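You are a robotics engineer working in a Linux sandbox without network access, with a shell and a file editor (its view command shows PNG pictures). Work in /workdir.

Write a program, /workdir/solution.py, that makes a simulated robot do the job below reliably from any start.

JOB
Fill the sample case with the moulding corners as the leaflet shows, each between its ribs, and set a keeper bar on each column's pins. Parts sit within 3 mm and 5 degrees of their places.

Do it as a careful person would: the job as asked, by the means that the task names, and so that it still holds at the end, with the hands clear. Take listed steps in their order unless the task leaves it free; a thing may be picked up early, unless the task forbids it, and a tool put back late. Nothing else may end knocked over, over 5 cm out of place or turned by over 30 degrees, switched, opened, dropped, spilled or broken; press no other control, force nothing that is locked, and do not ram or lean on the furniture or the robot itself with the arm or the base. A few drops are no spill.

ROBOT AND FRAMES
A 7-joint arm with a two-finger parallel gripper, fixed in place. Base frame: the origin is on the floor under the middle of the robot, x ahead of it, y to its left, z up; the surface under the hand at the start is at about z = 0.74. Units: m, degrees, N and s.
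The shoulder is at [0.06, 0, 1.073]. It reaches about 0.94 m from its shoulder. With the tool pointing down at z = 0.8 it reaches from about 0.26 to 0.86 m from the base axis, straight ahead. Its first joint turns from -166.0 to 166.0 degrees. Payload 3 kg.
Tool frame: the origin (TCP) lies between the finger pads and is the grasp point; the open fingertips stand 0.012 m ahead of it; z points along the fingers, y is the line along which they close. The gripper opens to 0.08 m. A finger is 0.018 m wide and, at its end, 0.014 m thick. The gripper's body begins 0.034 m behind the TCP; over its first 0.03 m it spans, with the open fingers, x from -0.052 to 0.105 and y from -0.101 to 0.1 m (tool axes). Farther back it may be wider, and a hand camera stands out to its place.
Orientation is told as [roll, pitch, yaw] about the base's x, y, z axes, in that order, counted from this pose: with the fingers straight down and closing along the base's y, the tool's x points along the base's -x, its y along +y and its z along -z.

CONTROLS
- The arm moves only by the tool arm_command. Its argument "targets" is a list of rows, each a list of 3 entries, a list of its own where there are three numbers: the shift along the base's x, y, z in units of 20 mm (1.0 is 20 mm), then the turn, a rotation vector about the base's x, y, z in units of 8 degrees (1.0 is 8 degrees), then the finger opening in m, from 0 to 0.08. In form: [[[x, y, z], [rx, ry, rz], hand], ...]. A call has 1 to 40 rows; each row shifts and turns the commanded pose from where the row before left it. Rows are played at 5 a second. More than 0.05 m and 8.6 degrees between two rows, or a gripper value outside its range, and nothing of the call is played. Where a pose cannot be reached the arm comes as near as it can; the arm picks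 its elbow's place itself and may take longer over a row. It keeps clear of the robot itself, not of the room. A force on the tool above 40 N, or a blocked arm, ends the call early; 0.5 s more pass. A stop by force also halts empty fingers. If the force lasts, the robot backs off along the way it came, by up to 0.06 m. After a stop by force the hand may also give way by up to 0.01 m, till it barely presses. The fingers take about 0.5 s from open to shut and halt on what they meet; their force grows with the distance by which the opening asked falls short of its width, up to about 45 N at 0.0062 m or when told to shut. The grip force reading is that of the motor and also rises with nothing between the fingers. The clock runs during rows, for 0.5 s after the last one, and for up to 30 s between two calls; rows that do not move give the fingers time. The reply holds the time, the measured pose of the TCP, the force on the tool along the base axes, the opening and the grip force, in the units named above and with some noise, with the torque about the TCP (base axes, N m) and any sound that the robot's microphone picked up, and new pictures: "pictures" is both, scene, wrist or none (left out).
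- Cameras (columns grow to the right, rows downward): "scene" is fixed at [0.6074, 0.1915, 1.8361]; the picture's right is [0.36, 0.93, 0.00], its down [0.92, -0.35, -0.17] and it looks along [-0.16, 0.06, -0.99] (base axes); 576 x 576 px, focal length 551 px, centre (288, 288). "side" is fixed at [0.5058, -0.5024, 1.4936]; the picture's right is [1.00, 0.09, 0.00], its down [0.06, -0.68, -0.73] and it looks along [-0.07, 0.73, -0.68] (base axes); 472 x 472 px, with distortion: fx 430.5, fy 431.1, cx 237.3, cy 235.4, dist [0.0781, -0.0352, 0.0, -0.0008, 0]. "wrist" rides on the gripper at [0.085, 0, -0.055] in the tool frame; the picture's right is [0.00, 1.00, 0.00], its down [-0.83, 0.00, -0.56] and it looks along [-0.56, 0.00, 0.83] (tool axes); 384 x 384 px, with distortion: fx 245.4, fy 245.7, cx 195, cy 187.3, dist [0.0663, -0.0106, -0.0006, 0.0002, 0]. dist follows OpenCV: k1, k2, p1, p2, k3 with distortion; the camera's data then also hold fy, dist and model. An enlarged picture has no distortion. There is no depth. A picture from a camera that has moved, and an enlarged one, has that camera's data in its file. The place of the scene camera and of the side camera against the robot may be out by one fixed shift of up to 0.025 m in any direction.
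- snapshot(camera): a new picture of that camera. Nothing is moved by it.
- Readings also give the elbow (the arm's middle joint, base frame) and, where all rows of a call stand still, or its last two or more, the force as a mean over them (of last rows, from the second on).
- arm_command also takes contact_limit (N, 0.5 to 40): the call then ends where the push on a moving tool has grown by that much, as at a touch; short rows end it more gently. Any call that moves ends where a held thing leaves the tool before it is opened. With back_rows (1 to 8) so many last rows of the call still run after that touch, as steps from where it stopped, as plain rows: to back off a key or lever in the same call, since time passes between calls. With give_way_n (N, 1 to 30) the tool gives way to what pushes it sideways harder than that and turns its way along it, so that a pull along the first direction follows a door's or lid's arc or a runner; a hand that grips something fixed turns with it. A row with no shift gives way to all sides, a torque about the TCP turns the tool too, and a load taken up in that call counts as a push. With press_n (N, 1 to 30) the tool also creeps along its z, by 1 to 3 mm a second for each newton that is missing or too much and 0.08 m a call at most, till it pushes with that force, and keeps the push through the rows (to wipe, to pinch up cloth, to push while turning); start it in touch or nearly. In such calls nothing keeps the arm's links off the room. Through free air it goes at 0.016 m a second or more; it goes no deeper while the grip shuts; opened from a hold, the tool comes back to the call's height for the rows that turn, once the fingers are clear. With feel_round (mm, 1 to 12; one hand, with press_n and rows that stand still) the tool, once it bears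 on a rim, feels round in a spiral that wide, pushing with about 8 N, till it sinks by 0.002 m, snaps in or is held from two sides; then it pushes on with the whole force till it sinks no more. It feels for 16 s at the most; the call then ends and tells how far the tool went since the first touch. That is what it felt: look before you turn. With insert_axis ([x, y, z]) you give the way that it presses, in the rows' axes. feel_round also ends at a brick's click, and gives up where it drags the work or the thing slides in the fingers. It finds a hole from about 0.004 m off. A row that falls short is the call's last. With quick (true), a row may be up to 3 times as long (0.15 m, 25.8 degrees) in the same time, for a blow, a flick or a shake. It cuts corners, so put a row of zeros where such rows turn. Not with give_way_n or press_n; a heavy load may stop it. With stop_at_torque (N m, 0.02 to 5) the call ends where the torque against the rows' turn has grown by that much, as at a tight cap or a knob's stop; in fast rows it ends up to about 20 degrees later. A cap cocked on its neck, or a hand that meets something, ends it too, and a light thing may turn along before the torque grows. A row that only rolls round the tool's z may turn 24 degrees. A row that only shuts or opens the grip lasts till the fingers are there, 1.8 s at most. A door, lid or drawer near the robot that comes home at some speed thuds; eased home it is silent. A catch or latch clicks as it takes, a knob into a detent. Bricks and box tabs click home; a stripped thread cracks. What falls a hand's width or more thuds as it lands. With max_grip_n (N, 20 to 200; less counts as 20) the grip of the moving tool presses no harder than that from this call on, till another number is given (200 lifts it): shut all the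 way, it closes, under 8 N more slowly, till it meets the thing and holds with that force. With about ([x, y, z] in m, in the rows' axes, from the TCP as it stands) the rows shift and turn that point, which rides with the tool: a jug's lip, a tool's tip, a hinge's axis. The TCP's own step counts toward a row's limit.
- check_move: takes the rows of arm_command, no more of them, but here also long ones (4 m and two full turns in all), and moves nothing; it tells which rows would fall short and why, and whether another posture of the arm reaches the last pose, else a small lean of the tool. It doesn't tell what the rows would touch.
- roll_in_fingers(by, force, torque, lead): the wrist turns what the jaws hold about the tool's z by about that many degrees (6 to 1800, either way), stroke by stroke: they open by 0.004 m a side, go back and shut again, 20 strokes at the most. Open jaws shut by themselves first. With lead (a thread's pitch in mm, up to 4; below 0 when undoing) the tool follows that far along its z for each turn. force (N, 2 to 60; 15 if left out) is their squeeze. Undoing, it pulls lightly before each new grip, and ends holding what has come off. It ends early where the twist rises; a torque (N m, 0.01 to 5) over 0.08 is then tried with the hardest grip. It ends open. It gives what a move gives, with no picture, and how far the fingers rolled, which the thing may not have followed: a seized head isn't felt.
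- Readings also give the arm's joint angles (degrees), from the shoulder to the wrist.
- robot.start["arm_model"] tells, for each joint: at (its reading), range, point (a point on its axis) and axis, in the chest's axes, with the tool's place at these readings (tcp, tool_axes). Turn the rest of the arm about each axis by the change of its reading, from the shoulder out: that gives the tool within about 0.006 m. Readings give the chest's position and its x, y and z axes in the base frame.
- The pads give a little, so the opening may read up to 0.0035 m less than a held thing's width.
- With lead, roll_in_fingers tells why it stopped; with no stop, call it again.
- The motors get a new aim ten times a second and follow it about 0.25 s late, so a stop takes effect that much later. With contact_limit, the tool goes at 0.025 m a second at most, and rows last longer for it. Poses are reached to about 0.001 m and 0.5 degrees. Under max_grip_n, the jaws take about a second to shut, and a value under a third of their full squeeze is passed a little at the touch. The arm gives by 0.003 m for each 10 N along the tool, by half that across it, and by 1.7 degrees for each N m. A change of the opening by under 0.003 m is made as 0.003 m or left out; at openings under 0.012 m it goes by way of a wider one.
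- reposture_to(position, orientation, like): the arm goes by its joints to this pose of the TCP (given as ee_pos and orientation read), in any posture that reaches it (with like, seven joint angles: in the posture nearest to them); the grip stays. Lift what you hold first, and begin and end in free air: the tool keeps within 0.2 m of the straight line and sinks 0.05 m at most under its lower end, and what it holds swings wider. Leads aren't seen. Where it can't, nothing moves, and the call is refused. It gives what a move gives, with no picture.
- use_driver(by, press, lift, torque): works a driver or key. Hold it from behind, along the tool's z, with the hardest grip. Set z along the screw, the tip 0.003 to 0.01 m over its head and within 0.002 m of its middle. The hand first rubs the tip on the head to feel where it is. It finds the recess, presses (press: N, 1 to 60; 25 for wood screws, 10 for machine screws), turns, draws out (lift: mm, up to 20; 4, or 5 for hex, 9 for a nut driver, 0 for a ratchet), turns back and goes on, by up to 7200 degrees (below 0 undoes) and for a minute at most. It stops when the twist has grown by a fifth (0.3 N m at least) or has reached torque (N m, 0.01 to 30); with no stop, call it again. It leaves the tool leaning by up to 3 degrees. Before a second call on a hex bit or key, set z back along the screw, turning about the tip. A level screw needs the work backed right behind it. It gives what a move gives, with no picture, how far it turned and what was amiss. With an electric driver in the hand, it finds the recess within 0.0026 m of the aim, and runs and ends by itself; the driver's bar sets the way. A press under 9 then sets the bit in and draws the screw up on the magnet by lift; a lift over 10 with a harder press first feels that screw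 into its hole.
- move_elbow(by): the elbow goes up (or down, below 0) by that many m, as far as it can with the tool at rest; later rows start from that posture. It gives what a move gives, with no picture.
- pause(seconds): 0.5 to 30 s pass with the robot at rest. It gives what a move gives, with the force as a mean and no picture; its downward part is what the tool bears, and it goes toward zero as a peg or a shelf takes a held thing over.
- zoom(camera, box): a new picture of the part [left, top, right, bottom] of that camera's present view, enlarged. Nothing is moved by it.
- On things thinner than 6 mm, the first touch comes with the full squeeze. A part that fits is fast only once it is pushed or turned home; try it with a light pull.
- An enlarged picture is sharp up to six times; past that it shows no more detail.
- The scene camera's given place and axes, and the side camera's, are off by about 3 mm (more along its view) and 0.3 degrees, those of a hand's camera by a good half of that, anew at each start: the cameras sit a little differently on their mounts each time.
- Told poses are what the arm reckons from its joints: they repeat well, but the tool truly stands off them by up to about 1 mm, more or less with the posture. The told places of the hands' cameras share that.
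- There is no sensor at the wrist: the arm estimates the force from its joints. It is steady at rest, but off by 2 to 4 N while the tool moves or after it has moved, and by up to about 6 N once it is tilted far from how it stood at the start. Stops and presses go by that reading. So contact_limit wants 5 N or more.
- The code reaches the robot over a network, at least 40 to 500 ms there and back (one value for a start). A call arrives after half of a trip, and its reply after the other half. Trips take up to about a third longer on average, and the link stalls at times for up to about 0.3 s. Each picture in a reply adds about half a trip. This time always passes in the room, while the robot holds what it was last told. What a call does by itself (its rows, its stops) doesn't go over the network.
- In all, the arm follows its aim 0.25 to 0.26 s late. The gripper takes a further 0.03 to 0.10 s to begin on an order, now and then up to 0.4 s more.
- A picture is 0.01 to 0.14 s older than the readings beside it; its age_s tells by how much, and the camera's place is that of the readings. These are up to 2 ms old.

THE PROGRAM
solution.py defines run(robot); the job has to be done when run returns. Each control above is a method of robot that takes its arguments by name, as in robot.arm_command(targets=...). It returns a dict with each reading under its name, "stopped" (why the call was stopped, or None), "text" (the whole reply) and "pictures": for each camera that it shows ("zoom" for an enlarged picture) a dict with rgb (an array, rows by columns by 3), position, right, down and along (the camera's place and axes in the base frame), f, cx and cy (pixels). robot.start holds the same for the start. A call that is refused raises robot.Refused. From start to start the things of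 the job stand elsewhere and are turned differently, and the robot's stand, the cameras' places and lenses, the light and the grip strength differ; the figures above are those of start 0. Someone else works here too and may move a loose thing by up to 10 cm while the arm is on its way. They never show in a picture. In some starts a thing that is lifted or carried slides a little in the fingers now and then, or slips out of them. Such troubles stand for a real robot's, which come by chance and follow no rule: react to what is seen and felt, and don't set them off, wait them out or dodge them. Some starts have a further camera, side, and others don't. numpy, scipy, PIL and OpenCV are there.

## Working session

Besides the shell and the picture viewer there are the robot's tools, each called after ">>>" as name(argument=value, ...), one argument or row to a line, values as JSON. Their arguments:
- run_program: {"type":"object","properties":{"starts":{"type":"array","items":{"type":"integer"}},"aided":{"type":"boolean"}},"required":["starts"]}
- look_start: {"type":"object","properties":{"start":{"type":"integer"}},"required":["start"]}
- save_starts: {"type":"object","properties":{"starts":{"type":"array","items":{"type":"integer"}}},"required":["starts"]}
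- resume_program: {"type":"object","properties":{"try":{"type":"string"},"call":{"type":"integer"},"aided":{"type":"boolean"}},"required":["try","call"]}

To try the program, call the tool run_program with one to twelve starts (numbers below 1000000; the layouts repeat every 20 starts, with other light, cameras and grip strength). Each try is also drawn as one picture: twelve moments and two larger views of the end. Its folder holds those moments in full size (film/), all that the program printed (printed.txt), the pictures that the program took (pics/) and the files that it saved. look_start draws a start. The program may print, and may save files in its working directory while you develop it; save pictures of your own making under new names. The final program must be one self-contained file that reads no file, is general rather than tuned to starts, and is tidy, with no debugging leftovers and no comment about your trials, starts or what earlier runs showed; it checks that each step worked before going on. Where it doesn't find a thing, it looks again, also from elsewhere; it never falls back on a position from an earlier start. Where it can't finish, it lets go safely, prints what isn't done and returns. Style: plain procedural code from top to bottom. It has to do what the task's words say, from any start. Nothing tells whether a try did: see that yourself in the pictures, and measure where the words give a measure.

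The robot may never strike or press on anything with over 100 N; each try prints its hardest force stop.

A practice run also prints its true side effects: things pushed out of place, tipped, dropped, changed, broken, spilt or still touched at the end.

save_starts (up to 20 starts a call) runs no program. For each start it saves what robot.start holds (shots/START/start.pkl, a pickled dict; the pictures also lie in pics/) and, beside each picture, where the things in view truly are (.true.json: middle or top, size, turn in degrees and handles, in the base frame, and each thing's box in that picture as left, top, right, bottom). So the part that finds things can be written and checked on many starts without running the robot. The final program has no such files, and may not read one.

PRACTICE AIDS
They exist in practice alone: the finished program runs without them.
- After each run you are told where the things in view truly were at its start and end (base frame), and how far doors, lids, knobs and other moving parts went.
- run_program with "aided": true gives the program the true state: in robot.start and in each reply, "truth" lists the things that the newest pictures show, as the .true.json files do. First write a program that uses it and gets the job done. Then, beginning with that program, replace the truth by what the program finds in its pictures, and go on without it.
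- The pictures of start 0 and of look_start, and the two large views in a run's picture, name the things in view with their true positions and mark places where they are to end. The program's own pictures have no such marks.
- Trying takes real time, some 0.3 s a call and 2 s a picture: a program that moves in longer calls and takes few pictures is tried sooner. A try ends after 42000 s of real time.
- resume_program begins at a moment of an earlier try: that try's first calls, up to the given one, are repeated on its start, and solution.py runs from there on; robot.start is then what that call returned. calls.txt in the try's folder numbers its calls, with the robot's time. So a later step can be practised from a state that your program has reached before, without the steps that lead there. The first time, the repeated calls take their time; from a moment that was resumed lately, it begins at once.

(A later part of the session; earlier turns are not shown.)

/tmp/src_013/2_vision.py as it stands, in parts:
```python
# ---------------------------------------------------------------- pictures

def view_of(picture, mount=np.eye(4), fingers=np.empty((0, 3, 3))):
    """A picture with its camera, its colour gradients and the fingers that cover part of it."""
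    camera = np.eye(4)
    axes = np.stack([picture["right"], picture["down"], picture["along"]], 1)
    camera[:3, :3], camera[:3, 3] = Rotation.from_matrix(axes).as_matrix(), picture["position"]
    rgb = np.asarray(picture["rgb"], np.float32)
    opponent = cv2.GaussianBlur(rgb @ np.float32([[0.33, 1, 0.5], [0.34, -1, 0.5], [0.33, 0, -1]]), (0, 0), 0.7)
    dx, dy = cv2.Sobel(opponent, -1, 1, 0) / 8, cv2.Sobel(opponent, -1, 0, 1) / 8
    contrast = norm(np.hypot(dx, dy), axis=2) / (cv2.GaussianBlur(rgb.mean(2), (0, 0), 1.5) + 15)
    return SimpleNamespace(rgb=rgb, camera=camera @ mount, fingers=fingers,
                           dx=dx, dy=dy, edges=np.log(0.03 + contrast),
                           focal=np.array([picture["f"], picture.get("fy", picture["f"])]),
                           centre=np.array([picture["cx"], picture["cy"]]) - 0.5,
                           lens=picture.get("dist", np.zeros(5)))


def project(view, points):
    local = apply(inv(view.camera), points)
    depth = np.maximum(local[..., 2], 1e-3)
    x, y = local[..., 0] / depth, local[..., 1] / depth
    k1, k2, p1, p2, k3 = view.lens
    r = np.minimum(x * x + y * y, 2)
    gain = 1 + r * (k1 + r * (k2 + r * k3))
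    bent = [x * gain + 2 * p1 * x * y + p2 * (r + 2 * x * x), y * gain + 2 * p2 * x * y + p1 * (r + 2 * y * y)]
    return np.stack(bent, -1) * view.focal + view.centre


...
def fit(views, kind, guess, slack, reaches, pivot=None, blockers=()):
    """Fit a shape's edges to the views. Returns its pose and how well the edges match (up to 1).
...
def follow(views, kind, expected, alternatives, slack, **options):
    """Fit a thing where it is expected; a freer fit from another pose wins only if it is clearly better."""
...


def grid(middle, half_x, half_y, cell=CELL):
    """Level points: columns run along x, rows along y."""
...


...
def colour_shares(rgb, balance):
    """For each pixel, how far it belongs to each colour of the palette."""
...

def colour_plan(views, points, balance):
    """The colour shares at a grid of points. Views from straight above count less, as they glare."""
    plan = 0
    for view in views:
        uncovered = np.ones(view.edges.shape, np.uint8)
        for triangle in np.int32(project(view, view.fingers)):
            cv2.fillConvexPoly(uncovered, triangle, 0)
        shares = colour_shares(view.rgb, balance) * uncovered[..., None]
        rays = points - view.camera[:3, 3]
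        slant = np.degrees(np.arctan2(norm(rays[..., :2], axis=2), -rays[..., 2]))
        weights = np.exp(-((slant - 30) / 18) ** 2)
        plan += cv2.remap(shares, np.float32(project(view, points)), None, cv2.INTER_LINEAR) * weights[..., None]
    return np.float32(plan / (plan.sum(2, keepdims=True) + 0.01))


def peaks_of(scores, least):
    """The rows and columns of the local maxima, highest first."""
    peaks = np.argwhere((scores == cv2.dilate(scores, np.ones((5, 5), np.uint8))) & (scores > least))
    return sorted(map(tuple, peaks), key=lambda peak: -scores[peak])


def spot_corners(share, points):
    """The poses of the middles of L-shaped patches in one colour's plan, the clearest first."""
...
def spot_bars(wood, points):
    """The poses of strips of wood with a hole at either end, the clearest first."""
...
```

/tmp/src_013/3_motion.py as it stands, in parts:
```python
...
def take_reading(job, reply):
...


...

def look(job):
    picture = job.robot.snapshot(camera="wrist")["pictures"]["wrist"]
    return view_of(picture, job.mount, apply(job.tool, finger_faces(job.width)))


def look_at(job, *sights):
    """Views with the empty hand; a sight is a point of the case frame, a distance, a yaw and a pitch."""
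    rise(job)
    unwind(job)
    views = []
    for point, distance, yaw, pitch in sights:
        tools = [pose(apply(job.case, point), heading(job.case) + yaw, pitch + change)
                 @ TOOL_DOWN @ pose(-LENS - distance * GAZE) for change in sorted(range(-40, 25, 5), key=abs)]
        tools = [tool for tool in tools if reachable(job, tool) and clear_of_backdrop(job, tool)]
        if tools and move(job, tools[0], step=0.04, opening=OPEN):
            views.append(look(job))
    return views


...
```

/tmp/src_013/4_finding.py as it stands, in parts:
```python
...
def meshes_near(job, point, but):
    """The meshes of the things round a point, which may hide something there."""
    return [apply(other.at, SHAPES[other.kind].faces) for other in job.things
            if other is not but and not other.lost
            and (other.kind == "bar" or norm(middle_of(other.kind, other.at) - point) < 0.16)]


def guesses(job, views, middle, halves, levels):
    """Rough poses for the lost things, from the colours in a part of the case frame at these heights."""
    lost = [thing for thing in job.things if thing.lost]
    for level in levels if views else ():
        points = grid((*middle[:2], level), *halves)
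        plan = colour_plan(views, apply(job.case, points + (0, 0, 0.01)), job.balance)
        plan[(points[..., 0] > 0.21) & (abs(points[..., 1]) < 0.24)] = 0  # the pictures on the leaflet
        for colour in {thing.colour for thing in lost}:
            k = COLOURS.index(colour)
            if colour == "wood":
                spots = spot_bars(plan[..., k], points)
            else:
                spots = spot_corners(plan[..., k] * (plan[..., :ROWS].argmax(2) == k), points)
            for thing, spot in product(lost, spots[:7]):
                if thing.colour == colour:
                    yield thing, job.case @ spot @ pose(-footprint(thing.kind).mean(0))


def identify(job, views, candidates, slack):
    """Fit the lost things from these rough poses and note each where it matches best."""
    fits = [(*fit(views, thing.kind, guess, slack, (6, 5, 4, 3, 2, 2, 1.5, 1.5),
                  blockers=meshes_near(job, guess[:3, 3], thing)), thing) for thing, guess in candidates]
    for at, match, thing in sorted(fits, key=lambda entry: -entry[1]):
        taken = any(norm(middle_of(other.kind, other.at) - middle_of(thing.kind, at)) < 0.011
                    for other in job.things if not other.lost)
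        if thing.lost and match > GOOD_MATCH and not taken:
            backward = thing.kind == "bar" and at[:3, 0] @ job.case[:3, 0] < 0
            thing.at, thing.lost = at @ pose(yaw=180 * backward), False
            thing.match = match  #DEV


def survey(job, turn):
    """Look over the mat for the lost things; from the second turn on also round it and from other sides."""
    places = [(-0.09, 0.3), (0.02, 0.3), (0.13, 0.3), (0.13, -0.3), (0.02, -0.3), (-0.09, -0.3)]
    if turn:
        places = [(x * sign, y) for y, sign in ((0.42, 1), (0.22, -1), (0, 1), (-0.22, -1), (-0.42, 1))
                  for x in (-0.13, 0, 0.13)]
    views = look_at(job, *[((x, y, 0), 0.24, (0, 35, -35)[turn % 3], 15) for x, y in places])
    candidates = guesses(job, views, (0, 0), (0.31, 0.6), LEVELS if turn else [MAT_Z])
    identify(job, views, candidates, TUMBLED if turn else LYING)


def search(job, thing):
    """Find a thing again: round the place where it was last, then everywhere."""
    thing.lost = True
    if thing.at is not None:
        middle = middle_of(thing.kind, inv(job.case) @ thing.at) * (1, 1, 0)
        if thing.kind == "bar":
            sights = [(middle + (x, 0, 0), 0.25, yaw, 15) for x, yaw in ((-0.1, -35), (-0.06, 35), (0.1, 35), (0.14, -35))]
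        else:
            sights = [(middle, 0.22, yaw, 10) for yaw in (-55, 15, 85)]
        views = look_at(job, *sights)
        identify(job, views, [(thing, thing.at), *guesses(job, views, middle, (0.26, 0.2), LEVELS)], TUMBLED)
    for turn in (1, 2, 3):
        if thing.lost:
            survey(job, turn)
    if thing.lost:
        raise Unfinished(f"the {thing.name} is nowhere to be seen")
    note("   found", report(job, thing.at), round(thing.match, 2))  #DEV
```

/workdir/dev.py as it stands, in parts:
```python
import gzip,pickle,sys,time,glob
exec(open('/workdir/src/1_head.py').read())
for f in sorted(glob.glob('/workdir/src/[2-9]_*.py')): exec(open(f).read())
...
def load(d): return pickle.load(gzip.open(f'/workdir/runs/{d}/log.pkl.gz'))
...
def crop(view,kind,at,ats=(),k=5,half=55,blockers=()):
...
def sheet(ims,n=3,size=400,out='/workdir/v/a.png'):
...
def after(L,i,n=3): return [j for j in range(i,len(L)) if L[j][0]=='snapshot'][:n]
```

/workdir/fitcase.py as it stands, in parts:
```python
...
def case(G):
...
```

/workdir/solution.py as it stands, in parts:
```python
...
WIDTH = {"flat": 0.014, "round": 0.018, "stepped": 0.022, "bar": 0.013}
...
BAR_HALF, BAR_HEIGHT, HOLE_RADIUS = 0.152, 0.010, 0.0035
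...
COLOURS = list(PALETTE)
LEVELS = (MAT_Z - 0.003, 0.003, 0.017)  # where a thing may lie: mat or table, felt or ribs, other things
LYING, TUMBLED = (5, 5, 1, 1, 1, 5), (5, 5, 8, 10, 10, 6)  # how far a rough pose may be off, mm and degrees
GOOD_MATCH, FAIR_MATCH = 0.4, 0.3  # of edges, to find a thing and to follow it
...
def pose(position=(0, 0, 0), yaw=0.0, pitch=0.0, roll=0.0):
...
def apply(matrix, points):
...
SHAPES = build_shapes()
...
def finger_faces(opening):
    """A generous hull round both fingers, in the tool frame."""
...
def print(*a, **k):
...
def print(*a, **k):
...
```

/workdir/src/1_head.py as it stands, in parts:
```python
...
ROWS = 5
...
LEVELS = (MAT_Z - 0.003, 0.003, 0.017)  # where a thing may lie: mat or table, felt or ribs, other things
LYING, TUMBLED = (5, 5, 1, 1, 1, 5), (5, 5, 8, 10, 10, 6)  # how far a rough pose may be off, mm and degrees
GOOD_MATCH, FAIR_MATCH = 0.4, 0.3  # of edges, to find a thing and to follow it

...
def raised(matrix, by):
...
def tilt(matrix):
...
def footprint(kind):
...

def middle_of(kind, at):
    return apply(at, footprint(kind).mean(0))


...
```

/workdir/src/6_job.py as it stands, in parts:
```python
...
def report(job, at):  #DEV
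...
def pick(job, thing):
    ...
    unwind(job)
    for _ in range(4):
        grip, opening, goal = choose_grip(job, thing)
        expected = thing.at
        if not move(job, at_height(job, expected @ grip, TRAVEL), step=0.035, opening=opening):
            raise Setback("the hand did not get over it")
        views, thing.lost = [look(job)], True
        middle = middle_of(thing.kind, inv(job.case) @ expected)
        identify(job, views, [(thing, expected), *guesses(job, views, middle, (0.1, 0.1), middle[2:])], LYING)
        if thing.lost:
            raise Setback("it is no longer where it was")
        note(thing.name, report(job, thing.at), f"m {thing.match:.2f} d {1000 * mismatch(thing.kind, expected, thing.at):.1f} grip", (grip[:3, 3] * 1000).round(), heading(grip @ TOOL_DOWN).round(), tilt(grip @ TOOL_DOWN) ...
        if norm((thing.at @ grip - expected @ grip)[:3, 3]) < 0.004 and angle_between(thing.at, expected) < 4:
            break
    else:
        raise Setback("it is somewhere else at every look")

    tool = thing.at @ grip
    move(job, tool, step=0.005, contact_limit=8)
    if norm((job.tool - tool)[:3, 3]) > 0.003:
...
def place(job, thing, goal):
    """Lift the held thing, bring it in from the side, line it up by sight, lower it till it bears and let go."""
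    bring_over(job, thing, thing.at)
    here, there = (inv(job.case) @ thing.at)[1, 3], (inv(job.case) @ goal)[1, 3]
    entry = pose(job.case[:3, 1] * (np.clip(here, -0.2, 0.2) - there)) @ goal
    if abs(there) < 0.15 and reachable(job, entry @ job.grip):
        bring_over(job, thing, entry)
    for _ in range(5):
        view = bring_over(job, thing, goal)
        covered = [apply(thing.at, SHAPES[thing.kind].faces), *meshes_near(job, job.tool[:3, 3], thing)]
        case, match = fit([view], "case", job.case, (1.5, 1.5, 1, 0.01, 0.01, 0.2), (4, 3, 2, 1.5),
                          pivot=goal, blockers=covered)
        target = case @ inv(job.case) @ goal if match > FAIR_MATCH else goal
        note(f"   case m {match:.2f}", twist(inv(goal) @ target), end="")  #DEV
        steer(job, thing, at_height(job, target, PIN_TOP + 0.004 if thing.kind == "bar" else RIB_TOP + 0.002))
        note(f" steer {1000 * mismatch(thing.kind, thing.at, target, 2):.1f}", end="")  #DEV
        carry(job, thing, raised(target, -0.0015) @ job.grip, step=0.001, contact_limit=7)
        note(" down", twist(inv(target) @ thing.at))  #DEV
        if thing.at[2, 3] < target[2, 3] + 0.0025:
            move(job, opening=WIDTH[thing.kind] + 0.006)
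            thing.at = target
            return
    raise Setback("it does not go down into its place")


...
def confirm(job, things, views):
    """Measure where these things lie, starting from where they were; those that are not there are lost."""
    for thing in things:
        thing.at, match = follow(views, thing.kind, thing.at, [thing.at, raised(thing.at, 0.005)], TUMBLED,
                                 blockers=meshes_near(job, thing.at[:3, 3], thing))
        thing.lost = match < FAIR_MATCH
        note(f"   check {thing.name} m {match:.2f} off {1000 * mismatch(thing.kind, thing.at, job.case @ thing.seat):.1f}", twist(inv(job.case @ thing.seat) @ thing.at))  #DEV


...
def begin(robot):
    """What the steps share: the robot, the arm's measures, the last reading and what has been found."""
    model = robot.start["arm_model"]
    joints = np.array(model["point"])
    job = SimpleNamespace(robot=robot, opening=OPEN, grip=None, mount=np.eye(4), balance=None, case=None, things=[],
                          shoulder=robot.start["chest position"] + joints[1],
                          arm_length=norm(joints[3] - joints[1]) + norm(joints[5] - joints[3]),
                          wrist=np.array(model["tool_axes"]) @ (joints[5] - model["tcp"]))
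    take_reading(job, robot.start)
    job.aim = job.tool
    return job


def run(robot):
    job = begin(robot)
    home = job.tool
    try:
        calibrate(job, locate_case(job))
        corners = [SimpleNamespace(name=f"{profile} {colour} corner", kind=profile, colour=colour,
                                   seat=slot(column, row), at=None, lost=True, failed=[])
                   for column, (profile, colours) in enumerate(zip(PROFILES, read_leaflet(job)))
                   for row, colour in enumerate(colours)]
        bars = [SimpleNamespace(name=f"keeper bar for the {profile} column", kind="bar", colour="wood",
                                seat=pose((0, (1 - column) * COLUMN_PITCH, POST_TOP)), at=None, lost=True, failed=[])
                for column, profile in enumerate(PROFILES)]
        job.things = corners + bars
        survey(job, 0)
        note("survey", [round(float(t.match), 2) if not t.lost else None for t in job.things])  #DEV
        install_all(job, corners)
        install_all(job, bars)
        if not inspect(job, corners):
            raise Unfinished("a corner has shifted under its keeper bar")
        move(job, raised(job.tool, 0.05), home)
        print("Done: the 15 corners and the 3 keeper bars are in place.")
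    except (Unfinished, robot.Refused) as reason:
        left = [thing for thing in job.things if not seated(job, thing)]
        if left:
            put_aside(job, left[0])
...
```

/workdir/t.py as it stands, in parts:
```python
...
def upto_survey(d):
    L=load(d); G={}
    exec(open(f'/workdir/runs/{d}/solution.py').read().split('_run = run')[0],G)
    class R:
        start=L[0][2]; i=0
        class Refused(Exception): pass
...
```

View /workdir/v/a.png

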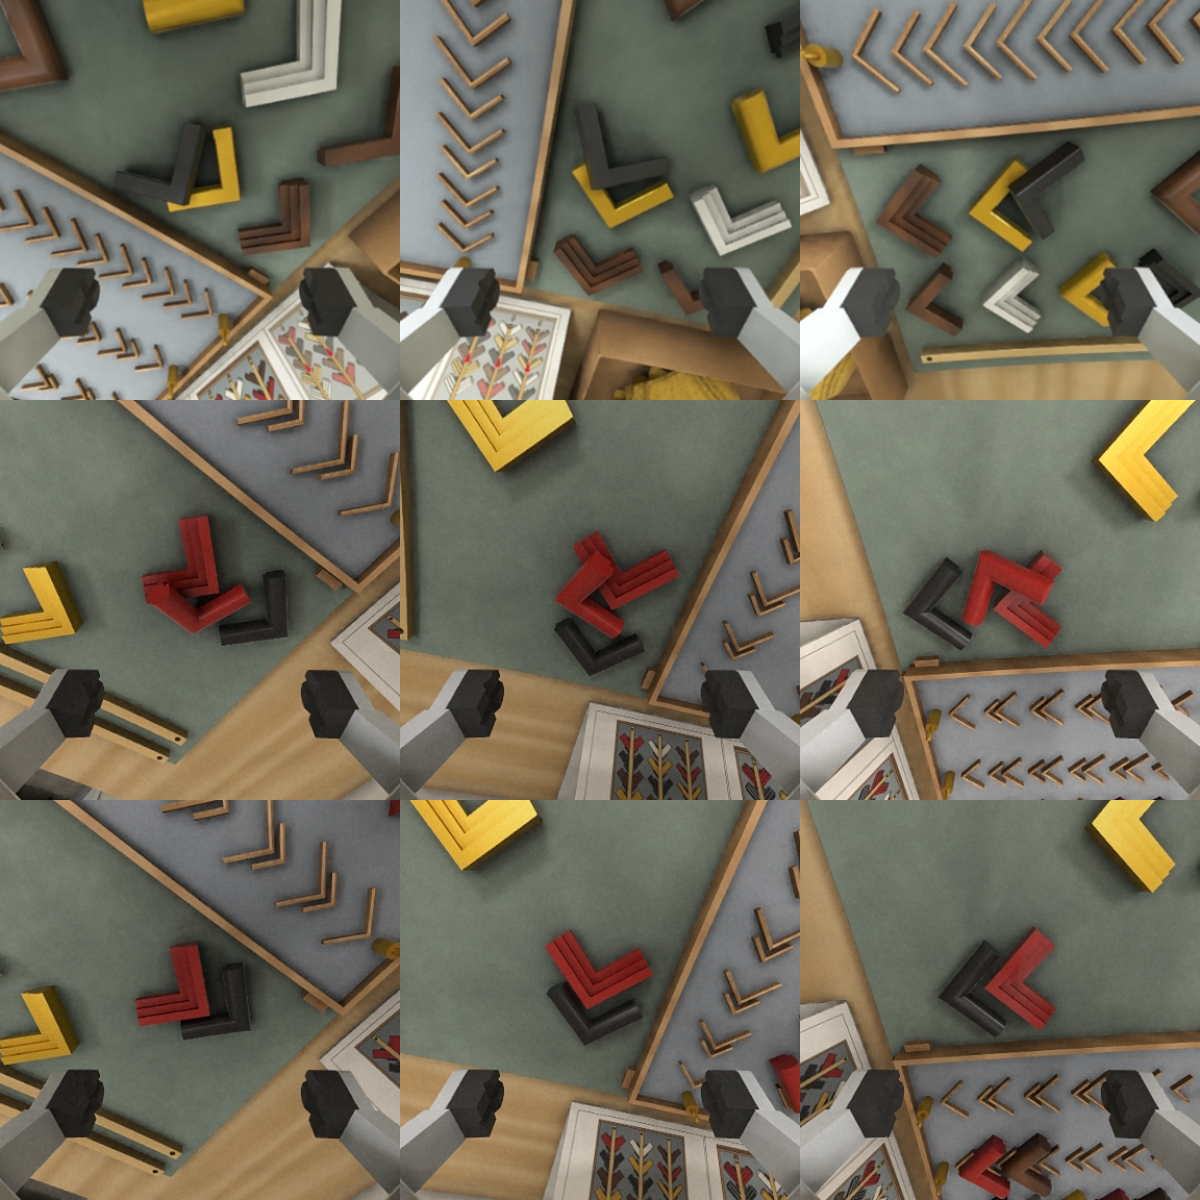

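```bash
cd /workdir && cat > ed.py <<'EOF'
def sub(f,a,b):
    f='/workdir/src/'+f; s=open(f).read(); assert s.count(a)==1,(f,a,s.count(a)); open(f,'w').write(s.replace(a,b))
def between(f,a,b,new):
    f='/workdir/src/'+f; s=open(f).read(); i=s.index(a); j=s.index(b,i) if b else len(s); open(f,'w').write(s[:i]+new+s[j:])
EOF
python - <<'EOF'
from ed import *
between('2_vision.py','def view_of','def project','''def view_of(picture, mount=np.eye(4)):
    """A picture with its camera and its colour gradients."""
    camera = np.eye(4)
    axes = np.stack([picture["right"], picture["down"], picture["along"]], 1)
    camera[:3, :3], camera[:3, 3] = Rotation.from_matrix(axes).as_matrix(), picture["position"]
    rgb = np.asarray(picture["rgb"], np.float32)
    opponent = cv2.GaussianBlur(rgb @ np.float32([[0.33, 1, 0.5], [0.34, -1, 0.5], [0.33, 0, -1]]), (0, 0), 0.7)
    dx, dy = cv2.Sobel(opponent, -1, 1, 0) / 8, cv2.Sobel(opponent, -1, 0, 1) / 8
    contrast = norm(np.hypot(dx, dy), axis=2) / (cv2.GaussianBlur(rgb.mean(2), (0, 0), 1.5) + 15)
    return SimpleNamespace(rgb=rgb, camera=camera @ mount, fingers=np.empty((0, 3, 3)),
                           dx=dx, dy=dy, edges=np.log(0.03 + contrast),
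                           focal=np.array([picture["f"], picture.get("fy", picture["f"])]),
                           centre=np.array([picture["cx"], picture["cy"]]) - 0.5,
                           lens=picture.get("dist", np.zeros(5)))


''')
between('3_motion.py','def look(job)','def look_at','''def look(job):
    """A view from the hand camera, with the fingers that cover part of it."""
    view = view_of(job.robot.snapshot(camera="wrist")["pictures"]["wrist"], job.mount)
    view.fingers = apply(job.tool, finger_faces(job.width))
    return view


''')
between('4_finding.py','def identify','def survey','''def spine(kind):
    """Twelve points along the middle of a thing, just under its top."""
    if kind == "bar":
        return [(x, 0, BAR_HEIGHT - 0.002) for x in np.linspace(-0.135, 0.135, 12)]
    v = WIDTH[kind] / 2
    return [point for u in np.linspace(0.01, 0.055, 6) for point in ((u, v, 0.013), (v, u, 0.013))]


def identify(job, views, candidates, tumbled):
    """Fit the lost things from these rough poses and note each where its shape and colour match best."""
    slants = list(product((0, -18, 18), repeat=2)) if tumbled else [(0, 0)]
    fits = []
    for (thing, rough), slant in product(candidates, slants):
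        middle = SHAPES[thing.kind].middle
        guess = rough @ pose(middle, 0, *slant) @ pose(-middle)
        if thing.kind != "bar" or not any(slant):
            fits.append((*fit(views, thing.kind, guess, TUMBLED if tumbled else LYING, (6, 5, 4, 3, 2, 2, 1.5, 1.5),
                              blockers=meshes_near(job, guess[:3, 3], thing)), thing))
    for at, match, thing in sorted(fits, key=lambda entry: -entry[1]):
        points = apply(at, spine(thing.kind))
        taken = any(norm(np.mean(apply(other.at, spine(other.kind)) - points, 0)) < 0.011
                    for other in job.things if not other.lost)
        if thing.lost and match > GOOD_MATCH and not taken:
            share = colour_plan(views, points[None], job.balance)[0, :, COLOURS.index(thing.colour)].mean()
            if share > 0.12:
                backward = thing.kind == "bar" and at[:3, 0] @ job.case[:3, 0] < 0
                thing.at, thing.lost = at @ pose(yaw=180 * backward), False
            thing.match, thing.share = match, share  #DEV
            if share < 0.2: note("!! share", thing.name, report(job, at), round(match, 2), round(float(share), 2))  #DEV


''')
sub('4_finding.py','identify(job, views, candidates, TUMBLED if turn else LYING)','identify(job, views, candidates, tumbled=turn > 0)')
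sub('4_finding.py','(0.26, 0.2), LEVELS)], TUMBLED)','(0.26, 0.2), LEVELS)], tumbled=True)')
sub('4_finding.py','round(thing.match, 2))  #DEV','round(thing.match, 2), round(float(thing.share), 2))  #DEV')
sub('4_finding.py','''plan[(points[..., 0] > 0.21) & (abs(points[..., 1]) < 0.24)] = 0  # the pictures on the leaflet''','''plan[(points[..., 0] > 0.21) & (points[..., 1] > -0.24)] = 0  # the leaflet and the carton''')
sub('6_job.py','(0.1, 0.1), middle[2:])], LYING)','(0.1, 0.1), middle[2:])], tumbled=False)')
sub('6_job.py','f"m {thing.match:.2f} d ','f"share {thing.share:.2f} m {thing.match:.2f} d ')
EOF
cat > t2.py <<'EOF'
from dev import *
from replay import replay
import copy
def note(*a,**k): print(*a,**k)
def collect(d,upto):
    """state before each identify(TUMBLED) call of a logged run"""
    import io,contextlib
    L=load(d); G={}
    src=open(f'/workdir/runs/{d}/solution.py').read()
    exec(src.split('_run = run')[0],G)
    return L,G
from t import upto_survey
def views_at(job,L,idx):
    out=[]
    for i in idx:
        take_reading(job,L[i-1][2]); v=view_of(L[i][2]['pictures']['wrist'],job.mount); v.fingers=apply(job.tool,finger_faces(job.width)); out.append(v)
    return out
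for d,call,name,gone in (('016_start21',35,'flat black corner',0),('016_start38',259,'round red corner',5),('016_start38',411,'round black corner',7)):
    job=upto_survey(d)['job']; L=load(d)
    for t in job.things[:gone]: t.at=job.case@t.seat
    thing=[t for t in job.things if t.name==name][0]; thing.lost=True
    views=views_at(job,L,after(L,call,3))
    middle=apply(inv(job.case),L[call-1][2]['ee_pos'])*(1,1,0)
    t0=time.time(); c=list(guesses(job,views,middle,(0.26,0.2),LEVELS))
    print([report(job,g) for _,g in c])
    identify(job,views,c,True)
    print(name,len(c),thing.lost,report(job,thing.at),thing.match,getattr(thing,'share',0),time.time()-t0)
EOF
python t2.py
```

```text
['[ 43.2 224.3 -13. ] yaw 135.0 tilt 0.0', '[-110.8  279.   -13. ] yaw 35.0 tilt 0.0', '[-32.3 181.4 -13. ] yaw -50.0 tilt 0.0', '[-23.5 143.8 -13. ] yaw 70.0 tilt 0.0', '[-107.9  271.7    3. ] yaw 30.0 tilt 0.0', '[ 37.2 220.3   3. ] yaw 135.0 tilt 0.0', '[-84.6 264.5  17. ] yaw 45.0 tilt 0.0', '[ 32.7 210.1  17. ] yaw 125.0 tilt 0.0']
flat black corner 8 True [-10.  222.9  -9.9] yaw 135.6 tilt 0.6 0.5872890378514193 0 3.139409303665161
['[  67.7 -220.5  -13. ] yaw 135.0 tilt 0.0', '[  76.9 -269.9  -13. ] yaw 65.0 tilt 0.0', '[  72.  -270.7    3. ] yaw 70.0 tilt 0.0', '[  65.7 -222.5    3. ] yaw 135.0 tilt 0.0', '[  45.2 -205.1    3. ] yaw 125.0 tilt 0.0', '[  66.  -268.7   17. ] yaw 70.0 tilt 0.0', '[  60.4 -216.7   17. ] yaw 150.0 tilt 0.0']
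round red corner 7 False [  70.7 -270.5   -8.3] yaw 66.9 tilt 23.4 0.5412857487593369 0.8888187 3.5465023517608643
['[ 111.2 -216.6  -13. ] yaw 135.0 tilt 0.0', '[ 103.1 -215.3    3. ] yaw 140.0 tilt 0.0', '[  93.2 -218.6   17. ] yaw 135.0 tilt 0.0']
round black corner 3 False [ 110.2 -215.6  -10.7] yaw 134.8 tilt 1.9 0.5126843887633061 0.7240246 2.679180860519409
```

```bash
cd /workdir && cat > t2.py <<'EOF'
from dev import *
import re,copy
from t import upto_survey
def views_at(job,L,idx):
    out=[]
    for i in idx:
        take_reading(job,L[i-1][2]); out.append((L[i][2]['pictures']['wrist'],apply(job.tool,finger_faces(job.width))))
    return out
cases=[]
for d in ('016_start21','016_start38','014_start16','014_start17'):
    job0=upto_survey(d)['job']; job0.robot=None; L=load(d); txt=open(f'runs/{d}/dev.txt').read()
    for m in re.finditer(r'DROP (.*? (?:corner|column)) .*call (\d+)',txt):
        job=copy.deepcopy(job0); k=[t.name for t in job.things].index(m[1]); call=int(m[2])
        for t in job.things[:k]: t.at=job.case@t.seat
        f=re.search(r'found (.*)',txt[m.end():])
        cases.append(dict(d=d,job=job,k=k,views=views_at(job,L,after(L,call,4 if k>=15 else 3)),middle=apply(inv(job.case),L[call-1][2]['ee_pos'])*(1,1,0),found=f[1] if f else None))
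pickle.dump(cases,open('/tmp/drops.pkl','wb')); print(len(cases))
EOF
python t2.py
cat > t3.py <<'EOF'
from dev import *
cases=pickle.load(open('/tmp/drops.pkl','rb'))
def mkviews(c):
    out=[]
    for p,f in c['views']:
        v=view_of(p,c['job'].mount); v.fingers=f; out.append(v)
    return out
def slanted(kind,rough,s):
    m=SHAPES[kind].middle; return rough@pose(m,*s)@pose(-m)
if __name__=='__main__':
  for n,c in enumerate(cases):
    if c['k']>=15 or n%2!=int(sys.argv[1]): continue
    job=c['job']; th=job.things[c['k']]; th.lost=True; views=mkviews(c)
    G=[g for _,g in guesses(job,views,c['middle'],(0.26,0.2),LEVELS)]
    G1=[g for v in views for _,g in guesses(job,[v],c['middle'],(0.26,0.2),LEVELS[1:2])]
    def best(gs,sl,reaches,slack=TUMBLED):
        r=[fit(views,th.kind,slanted(th.kind,g,s),slack,reaches,blockers=meshes_near(job,g[:3,3],th)) for g in gs for s in sl]
        r=[x for x in r if not any(norm(np.mean(apply(o.at,spine(o.kind))-apply(x[0],spine(th.kind)),0))<.011 for o in job.things if not o.lost)]
        return max(r,key=lambda x:x[1]) if r else (np.eye(4),0)
    S0=[(0,0,0)]; S9=[(0,*s) for s in product((0,-18,18),repeat=2)]
    R0=(6,5,4,3,2,2,1.5,1.5); R1=(14,12,10,8,6,5,4,3,2,1.5)
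    res=[best(G,S0,R0),best(G,S9,R0),best(G,S0,R1,(15,15,15,25,25,20)),best(G,S9,R1,(15,15,15,25,25,20)),best(G+G1,S0,R1,(15,15,15,25,25,20)),best(G1,S9,R0)]
    print(n,c['d'][:3],th.name[:-7],' '.join(f'{m:.2f}' for _,m in res),'tilt %.0f'%tilt(max(res,key=lambda x:x[1])[0]),flush=True)
EOF
(OMP_NUM_THREADS=1 python t3.py 0 > /tmp/o0 & OMP_NUM_THREADS=1 python t3.py 1 > /tmp/o1; wait); sort -n /tmp/o0 /tmp/o1
```

```text
70
Still running in the background as job /tmp/bash_jobs.1000/6e5cf3f9abe4 (pid 4042).
```

```bash
sort -n /tmp/o0 /tmp/o1 | awk '{mx=0;mn=9;for(i=5;i<=10;i++){if($i>mx)mx=$i;if($i<mn)mn=$i}; if(mx-mn>0.03||mx<0.5)print}'; cat /tmp/o0 /tmp/o1 | wc -l
```

```text
0 016 flat black 0.24 0.27 0.56 0.57 0.56 0.37 tilt 25
6 016 round brown 0.69 0.77 0.77 0.81 0.77 0.74 tilt 31
23 016 round red 0.49 0.54 0.54 0.66 0.54 0.66 tilt 29
24 016 round brown 0.70 0.74 0.74 0.75 0.74 0.63 tilt 14
26 016 round gold 0.71 0.72 0.71 0.72 0.71 0.30 tilt 6
27 016 round white 0.55 0.80 0.80 0.80 0.80 0.80 tilt 28
31 016 stepped black 0.57 0.57 0.57 0.57 0.57 0.25 tilt 1
36 014 flat black 0.08 0.14 0.19 0.19 0.19 0.18 tilt 14
37 014 flat white 0.37 0.45 0.44 0.63 0.44 0.44 tilt 21
39 014 flat brown 0.63 0.73 0.65 0.74 0.65 0.63 tilt 28
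41 014 round brown 0.29 0.41 0.31 0.54 0.31 0.36 tilt 22
42 014 round black 0.48 0.48 0.48 0.48 0.48 0.48 tilt 7
48 014 stepped black 0.58 0.58 0.58 0.58 0.58 0.40 tilt 1
53 014 flat black 0.20 0.46 0.20 0.47 0.20 0.46 tilt 36
60 014 round black 0.49 0.49 0.49 0.53 0.49 0.49 tilt 11
59
```

```bash
cd /workdir && python - <<'EOF'
from ed import *
sub('1_head.py','''LYING, TUMBLED = (5, 5, 1, 1, 1, 5), (5, 5, 8, 10, 10, 6)  # how far a rough pose may be off, mm and degrees
''','')
between('4_finding.py','    slants = list(','    for at, match, thing in sorted','''    slack, reaches, slants = (5, 5, 1, 1, 1, 5), (6, 5, 4, 3, 2, 2, 1.5, 1.5), [0]
    if tumbled:
        slack, reaches, slants = (15, 15, 15, 25, 25, 20), (14, 12, 10, 8, 6, 5, 4, 3, 2, 1.5), [0, -18, 18]
    fits = []
    for (thing, rough), pitch, roll in product(candidates, slants, slants):
        middle = SHAPES[thing.kind].middle
        guess = rough @ pose(middle, 0, pitch, roll) @ pose(-middle)
        if thing.kind != "bar" or pitch == roll == 0:
            blockers = meshes_near(job, guess[:3, 3], thing)
            fits.append((*fit(views, thing.kind, guess, slack, reaches, blockers=blockers), thing))
''')
sub('6_job.py','''        thing.at, match = follow(views, thing.kind, thing.at, [thing.at, raised(thing.at, 0.005)], TUMBLED,
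                                 blockers=meshes_near(job, thing.at[:3, 3], thing))''','''        thing.at, match = follow(views, thing.kind, thing.at, [thing.at, raised(thing.at, 0.005)],
                                 (5, 5, 8, 10, 10, 6), blockers=meshes_near(job, thing.at[:3, 3], thing))''')
EOF
cat > t4.py <<'EOF'
from t3 import *
import dev
dev.note=print
ims=[]
for n in map(int,sys.argv[1:]):
    c=cases[n]; job=c['job']; th=job.things[c['k']]; th.lost=True; views=mkviews(c); t0=time.time()
    identify(job,views,list(guesses(job,views,c['middle']+(0.073*(th.kind=='bar'),0,0),(0.26,0.2),LEVELS)),True)
    print(n,th.name,th.lost,report(job,th.at),round(th.match,2),getattr(th,'share',0),round(time.time()-t0,1),'| was',c['found'])
    at=job.case@pose(c['middle']) if th.lost else th.at
    ims+=[crop(v,th.kind,at,[] if th.lost else [(th.kind,at,(0,255,0))],k=3,half=65 if th.kind!='bar' else 130) for v in views[:3]]
sheet(ims,6,270)
EOF
python t4.py 36 37 41 53
```

```text
36 flat black corner True [-10.1 223.6  -9.6] yaw 135.6 tilt 0.6 0.67 0 4.3 | was [183.8 211.2  10.9] yaw -91.3 tilt 3.0 0.45
37 flat white corner False [-146.6 -322.5    7.9] yaw -40.5 tilt 20.5 0.63 0.6573701 7.3 | was [183.8 211.2  10.9] yaw -91.3 tilt 3.0 0.45
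41 round brown corner False [ 87.2 239.5   2. ] yaw -26.6 tilt 21.8 0.54 0.58471256 10.1 | was [ 71.  100.5   8. ] yaw 128.5 tilt 7.5 0.46
53 flat black corner False [ 98.5 143.7  24.5] yaw 121.5 tilt 36.5 0.47 0.5240161 4.1 | was [ 98.  143.6  26. ] yaw 120.8 tilt 36.9 0.5
```

View /workdir/v/a.png

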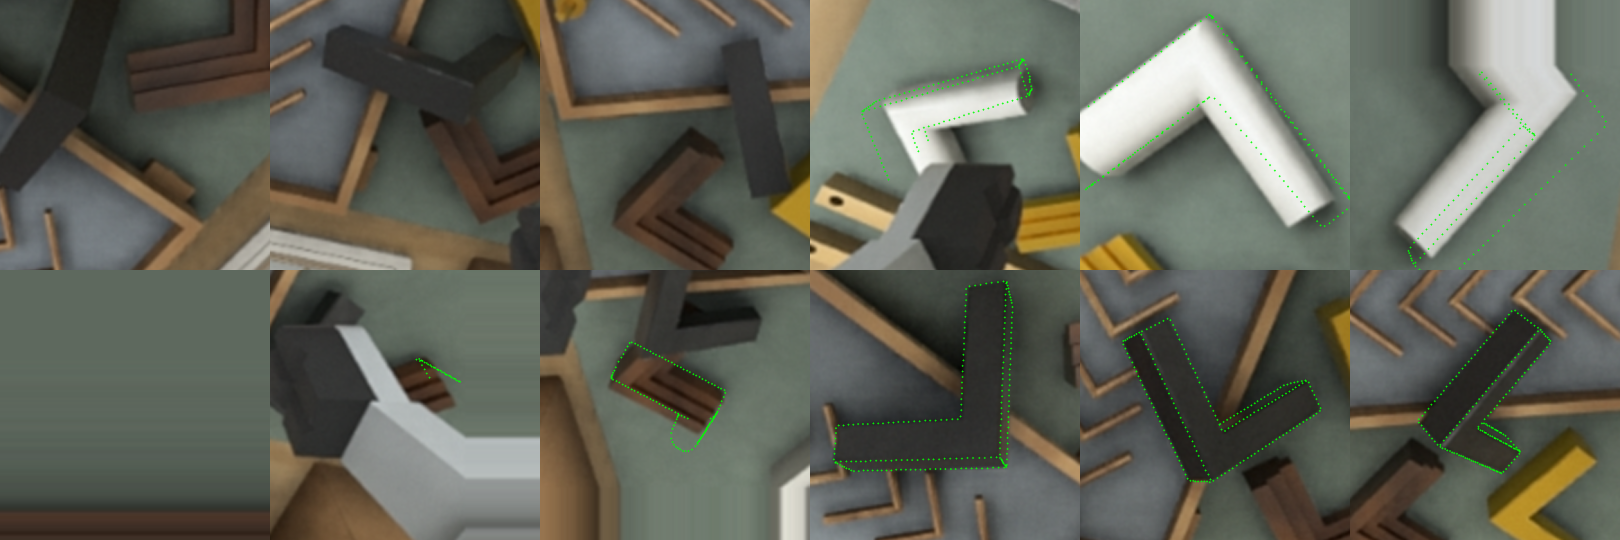

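```bash
cd /workdir && python - <<'EOF'
from ed import *
between('2_vision.py','def colour_plan','def peaks_of','''def cover(view, faces):
    """Which pixels these triangles cover."""
    mask = np.zeros(view.edges.shape, np.uint8)
    for triangle in np.int32(project(view, faces)):
        cv2.fillConvexPoly(mask, triangle, 1)
    return cv2.dilate(mask, None) > 0


def colour_plan(views, points, colour, things):
    """How far a grid of points shows this colour, apart from the things that have been found.

    Views from straight above count less, as they glare.
    """
    k, plan = COLOURS.index(colour), 0
    known = [mesh_of(thing) for thing in things if thing.colour == colour and not thing.lost]
    for view in views:
        shares = view.colours * ~cover(view, view.fingers)[..., None]
        for faces in known:
            shares[cover(view, faces)] = [name == "mat" for name in COLOURS]
        rays = points - view.camera[:3, 3]
        slant = np.degrees(np.arctan2(norm(rays[..., :2], axis=2), -rays[..., 2]))
        weights = np.exp(-((slant - 30) / 18) ** 2)
        plan += cv2.remap(shares, np.float32(project(view, points)), None, cv2.INTER_LINEAR) * weights[..., None]
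    leading = plan[..., :ROWS].argmax(2) == k if k < ROWS else True
    return np.float32(leading * plan[..., k] / (plan.sum(2) + 0.01))


''')
sub('1_head.py','def middle_of(','''def spine(kind):
    """Points along the middle of a thing, just under its top."""
    if kind == "bar":
        return [(x, 0, BAR_HEIGHT - 0.002) for x in np.linspace(-0.135, 0.135, 12)]
    v = WIDTH[kind] / 2
    return [point for u in np.linspace(0.01, 0.055, 6) for point in ((u, v, 0.013), (v, u, 0.013))]


def mesh_of(thing):
    return apply(thing.at, SHAPES[thing.kind].faces)


def middle_of(''')
between('4_finding.py','def spine','def identify','')
sub('3_motion.py','''    """A view from the hand camera, with the fingers that cover part of it."""''','''    """A view from the hand camera, with its colours and the fingers that cover part of it."""''')
sub('3_motion.py','''    view.fingers = apply''','''    view.colours = colour_shares(view.rgb, job.balance)
    view.fingers = apply''')
sub('6_job.py','balance=None','balance=1')
sub('6_job.py','[apply(thing.at, SHAPES[thing.kind].faces), *','[mesh_of(thing), *')
sub('4_finding.py','''    return [apply(other.at, SHAPES[other.kind].faces) for other in job.things
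            if other is not but and not other.lost
''','''    return [mesh_of(other) for other in job.things if other is not but and not other.lost
''')
between('4_finding.py','    for level in levels if views','def identify','''    for level, colour in product(levels if views else (), {thing.colour for thing in lost}):
        points = grid((*middle[:2], level), *halves)
        plan = colour_plan(views, apply(job.case, points + (0, 0, 0.01)), colour, job.things)
        plan[(points[..., 0] > 0.21) & (points[..., 1] > -0.24)] = 0  # the leaflet and the carton
        spots = spot_bars(plan, points) if colour == "wood" else spot_corners(plan, points)
        for thing, spot in product(lost, spots[:7]):
            if thing.colour == colour:
                yield thing, job.case @ spot @ pose(-footprint(thing.kind).mean(0))


''')
between('4_finding.py','        points = apply(at, spine(thing.kind))','def survey','''        if thing.lost and match > GOOD_MATCH:
            thing.match, thing.share = match, colour_plan(views, apply(at, [spine(thing.kind)]), thing.colour, job.things).mean()  #DEV
            if 0.07 < thing.share < 0.22: note("!! share", thing.name, report(job, at), round(match, 2), round(float(thing.share), 2))  #DEV
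            if colour_plan(views, apply(at, [spine(thing.kind)]), thing.colour, job.things).mean() > 0.15:
                backward = thing.kind == "bar" and at[:3, 0] @ job.case[:3, 0] < 0
                thing.at, thing.lost = at @ pose(yaw=180 * backward), False


''')
EOF
sed -i "s/v.fingers=f; out/v.fingers=f; v.colours=colour_shares(v.rgb,c['job'].balance); out/" t3.py
(OMP_NUM_THREADS=1 python t4.py $(seq 0 2 69) > /tmp/o0 & OMP_NUM_THREADS=1 python t4.py $(seq 1 2 69) > /tmp/o1; wait); sort -n /tmp/o0 /tmp/o1 | sed 's/ corner//; s/keeper bar for the/bar/; s/ column//; s/  */ /g; s/\(\.[0-9][0-9]\)[0-9]*/\1/g; s/yaw //g; s/tilt //g'
```

```text
!! share round brown [112. 233.9 27.3] 3.0 14.2 0.74 0.1
!! share round brown [112.1 233.9 27.3] 3.0 14.0 0.75 0.1
!! share round brown [115. 234.1 25.4] 1.8 8.5 0.74 0.1
0 flat black False [ 34.3 197.5 12.3] 111.6 25.2 0.57 0.39 4.1 | was [-201.3 142.2 27.3] 137.5 9.2 0.42
1 flat white False [ 72.5 -39.4 5.2] 126.0 6.0 0.76 0.78 11.4 | was [ 72.5 -39.4 5.2] 126.0 5.9 0.76
2 flat gold False [ 23.3 158.5 15.7] 122.9 25.2 0.83 0.91 3.5 | was [ 23.3 158.5 15.6] 123.0 25.0 0.83
3 flat red False [-26.8 21.4 8.1] 159.3 9.9 0.78 0.93 3.1 | was [-26.8 21.4 8. ] 159.3 9.7 0.78
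4 flat brown False [ 10.6 250.1 -9.9] 138.8 1.5 0.77 0.63 10.7 | was [ 10.6 250.1 -9.9] 138.8 1.5 0.77
5 round red False [119.1 -76.8 9.4] 156.6 10.1 0.72 0.93 2.2 | was [119.1 -76.8 9.3] 156.6 10.0 0.72
6 round brown False [-81.5 222.4 -9.7] 134.8 1.0 0.69 0.47 7.8 | was [-81.4 222.4 -9.6] 134.7 1.1 0.69
7 round black False [ 151.5 -222.3 -11.9] 134.9 1.0 0.66 0.85 3.7 | was [ 151.4 -222.3 -11.7] 134.9 0.9 0.66
8 round gold False [-17.2 76. 21.4] 136.4 20.5 0.67 0.54 2.7 | was [-17.3 76.1 21. ] 136.5 19.9 0.67
9 round white False [ -68. -128.9 7.5] 128.7 2.6 0.7 0.78 4.4 | was [ -68.1 -128.9 7.5] 128.7 2.6 0.7
10 stepped white False [113.7 228.4 -9.3] 135.4 1.7 0.53 0.91 15.5 | was [113.8 228.1 -9. ] 135.2 1.6 0.53
11 stepped gold False [ 70.2 -192.4 7.7] 129.8 2.1 0.62 0.90 8.5 | was [ 70.2 -192.4 7.7] 129.7 2.1 0.62
12 stepped brown False [ 22.7 128.2 20.4] 128.5 13.1 0.53 0.63 18.4 | was [ 22.7 128.2 20.3] 128.5 13.1 0.53
13 stepped black False [-18.7 163.5 7.3] 149.5 24.4 0.55 0.69 5.0 | was [-18.7 163.6 7.3] 149.5 24.4 0.55
14 stepped red False [ -4.7 -209.5 -10.2] 135.4 0.9 0.69 0.89 7.4 | was [ -4.6 -209.5 -10.2] 135.4 0.8 0.68
15 bar flat False [ 0.7 371.6 -9.6] -0.1 0.1 0.85 0.84 0.6 | was [ 0.6 371.6 -9.6] -0.1 0.1 0.85
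16 bar round False [ 1. -204.5 -10.1] 0.2 0.1 0.82 0.86 1.6 | was [ 1. -204.5 -10.1] 0.2 0.1 0.82
17 bar stepped False [ -0.5 -260.3 -9.3] -0.1 0.2 0.8 0.86 1.3 | was [ -0.6 -260.3 -9.3] -0.1 0.2 0.8
18 flat black False [ -9.2 222.4 -9.4] 135.1 0.6 0.72 0.67 3.6 | was [ -9.1 222.4 -9.4] 135.1 0.7 0.72
19 flat white False [ 79.8 -65.4 5.6] 121.0 5.2 0.71 0.88 12.0 | was [ 79.7 -65.4 5.5] 121.0 5.1 0.71
20 flat gold False [ 21.3 186.9 -10.1] 130.1 21.7 0.76 0.91 2.8 | was [ 21.3 186.9 -10.1] 130.1 21.6 0.76
21 flat red False [-19.2 90.2 9. ] 124.2 10.5 0.78 0.88 3.0 | was [-19.2 90.2 8.9] 124.2 10.2 0.78
22 flat brown False [-69.6 156.4 13.5] 134.6 21.2 0.72 0.44 11.0 | was [-69.7 156.4 13.4] 134.7 21.0 0.72
23 round red False [ 70.3 -269.9 -10.1] 67.4 29.1 0.66 0.79 2.6 | was [ 74.9 -272. -4.6] 67.2 4.7 0.49
24 round brown False [-60.9 219.3 -10.3] 134.7 0.5 0.7 0.52 9.3 | was [-60.9 219.4 -10.1] 134.8 0.2 0.69
25 round black False [ 111. -215.3 -10.8] 135.5 1.2 0.51 0.71 2.6 | was [ 110.9 -215.4 -11.1] 135.4 1.2 0.5
26 round gold False [-28.9 74.6 19. ] 128.5 5.9 0.72 0.88 3.8 | was [-28.9 74.6 18.8] 128.5 5.8 0.71
27 round white False [ -75.6 -186.9 -9.5] 117.6 28.2 0.8 0.90 5.3 | was [ -75.5 -186.9 -9.5] 117.7 28.1 0.8
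28 stepped white False [ 85.4 291.7 -10. ] 135.2 0.4 0.68 0.87 12.8 | was [ 85.4 291.8 -10. ] 135.1 0.4 0.68
29 stepped gold False [ 1. -311.1 -10.8] 135.4 0.7 0.73 0.90 8.4 | was [ 0.9 -311.1 -10.9] 135.4 0.7 0.73
30 stepped brown False [ 22.2 113.1 17.4] 135.3 4.4 0.59 0.69 17.3 | was [ 22.2 113.1 17.3] 135.3 4.2 0.58
31 stepped black False [-26.3 96.7 15.9] 136.5 0.5 0.57 0.72 13.4 | was [-26.3 96.7 15.9] 136.5 0.5 0.57
32 stepped red False [ 12. -210.9 -10.9] 139.9 0.6 0.79 0.90 9.7 | was [ 12. -210.9 -11. ] 139.9 0.7 0.78
33 bar flat False [ -0.1 140.1 16. ] -0.1 0.0 0.77 0.80 3.4 | was [ -0.1 140.1 16. ] -0.1 0.0 0.77
34 bar round False [ -0. -27.8 16.5] 0.3 0.0 0.76 0.80 1.7 | was [ -0. -27.8 16.5] 0.3 0.0 0.76
35 bar stepped False [ -0.4 -319.2 -10.6] -0.4 0.1 0.85 0.87 2.0 | was [ -0.4 -319.2 -10.6] -0.4 0.1 0.85
36 flat black True [-10.1 223.6 -9.6] 135.6 0.6 0.67 0 3.6 | was [183.8 211.2 10.9] -91.3 3.0 0.45
37 flat white False [ 153.4 -213.8 2. ] 0.5 16.1 0.46 0.50 7.0 | was [183.8 211.2 10.9] -91.3 3.0 0.45
38 flat gold False [ 16.4 187. -10.3] 125.6 20.0 0.77 0.92 3.7 | was [ 16.4 187. -10.3] 125.6 19.9 0.77
39 flat brown False [-66.4 119.1 10.6] 149.1 12.3 0.63 0.59 10.0 | was [-66.4 119.1 10.6] 149.1 12.3 0.63
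40 round red False [ 33.1 -295.4 -1.8] -100.4 10.2 0.62 0.94 4.6 | was [ 33.1 -295.4 -2.1] -100.4 9.8 0.62
41 round brown False [ 70.9 100.4 8.1] 128.4 7.7 0.44 0.47 9.4 | was [ 71. 100.5 8. ] 128.5 7.5 0.46
42 round black False [ 31.1 -44. -0.3] 139.6 6.9 0.48 0.78 6.0 | was [ 31.1 -43.9 -0.2] 139.6 7.0 0.48
43 round gold False [-10.2 51.6 6.3] 134.9 0.7 0.62 0.72 3.2 | was [-10.1 51.7 6.4] 134.8 0.9 0.63
44 round white False [-149. -324. -8.9] -28.9 0.7 0.82 0.91 5.9 | was [-149. -324. -8.9] -28.9 0.8 0.82
45 stepped white False [123.5 -67.7 -0.4] 82.3 7.0 0.59 0.84 21.9 | was [123.4 -67.8 -0.4] 82.2 7.0 0.62
46 stepped gold False [ 67.3 -217.3 6.1] 130.3 1.2 0.66 0.91 11.7 | was [ 67.3 -217.3 6.1] 130.3 1.1 0.66
47 stepped brown False [ 97.1 210.5 8.9] 132.0 17.8 0.67 0.78 15.3 | was [ 97.1 210.5 8.8] 132.0 17.7 0.67
48 stepped black False [-133.1 302.7 -9.8] -31.1 0.5 0.58 0.78 14.1 | was [-133.1 302.7 -9.8] -31.1 0.5 0.58
49 stepped red False [ 39.8 -219.2 -10.8] 134.4 0.6 0.71 0.92 10.0 | was [ 39.8 -219.1 -10.8] 134.4 0.7 0.7
50 bar flat False [ -0.5 352.6 -10.1] 0.1 0.2 0.86 0.84 1.0 | was [ -0.5 352.6 -10. ] 0.1 0.2 0.86
51 bar round False [ -1.2 -333.4 -10.4] 1.0 0.0 0.85 0.87 1.5 | was [ -1.2 -333.4 -10.4] 1.0 0.0 0.85
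52 bar stepped False [ -0.9 -311.6 -10.9] 0.3 0.2 0.85 0.86 1.3 | was [ -0.9 -311.6 -10.8] 0.3 0.2 0.85
53 flat black False [ 98.5 143.7 24.5] 121.5 36.5 0.47 0.52 3.6 | was [ 98. 143.6 26. ] 120.8 36.9 0.5
54 flat white False [ -14.1 -234.9 15.7] 73.2 31.0 0.72 0.91 7.3 | was [ -14.1 -234.9 15.6] 73.3 30.9 0.72
55 flat gold False [ 23.1 153.7 14.2] 118.7 23.7 0.83 0.92 4.0 | was [ 23.1 153.7 14. ] 118.9 23.5 0.83
56 flat red False [-33.9 35.7 -0.6] 124.8 8.2 0.75 0.92 3.5 | was [-33.9 35.7 -0.5] 124.8 8.1 0.75
57 flat brown False [ 3.7 242.9 -11.1] 135.7 0.1 0.8 0.78 10.7 | was [ 3.6 242.9 -11.1] 135.9 0.1 0.79
58 round red False [ 14.9 -323.4 -10.2] -37.7 0.4 0.79 0.93 2.8 | was [ 14.9 -323.4 -10.1] -37.7 0.3 0.79
59 round brown False [ 70. 121.9 19.5] 114.3 14.7 0.64 0.40 10.6 | was [ 70. 121.9 19.4] 114.3 14.5 0.64
60 round black False [ 30.6 -42.9 -0.3] 141.4 6.5 0.51 0.77 5.8 | was [ 30.4 -42.8 -0.2] 141.2 6.8 0.49
61 round gold False [-22. 96.3 16. ] 135.4 1.3 0.64 0.77 3.1 | was [-22. 96.3 16. ] 135.4 1.3 0.63
62 round white False [ -76.9 -187.9 -9.9] 146.7 18.0 0.78 0.79 3.3 | was [ -76.9 -187.9 -9.9] 146.7 17.9 0.78
63 stepped white False [115.9 -73.4 5.7] 132.0 11.4 0.61 0.71 21.7 | was [115.9 -73.4 5.8] 132.0 11.4 0.61
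64 stepped gold False [ 38.8 -256.7 14.1] 113.1 25.2 0.56 0.75 5.3 | was [ 38.8 -256.7 14.1] 113.1 25.1 0.56
65 stepped brown False [ 13.8 188.7 -10.6] 125.8 19.0 0.65 0.85 16.9 | was [ 13.8 188.7 -10.6] 125.8 18.9 0.64
66 stepped black False [-25.8 203.5 -11.2] 129.7 1.1 0.65 0.83 9.4 | was [-25.8 203.5 -11.2] 129.7 1.1 0.65
67 stepped red False [ -71.1 -141.4 6.6] 133.9 1.9 0.71 0.91 9.1 | was [ -71.1 -141.4 6.6] 133.9 1.9 0.71
68 bar flat True [ -0.5 -398.1 -10.4] -0.0 0.0 0.85 0 0.2 | was [ -9.6 -402.3 3.8] -0.0 0.1 0.66
69 bar round False [ -0.8 -150.3 6.9] 0.1 0.1 0.68 0.85 0.7 | was [ -0.8 -150.3 7. ] 0.1 0.1 0.68
```

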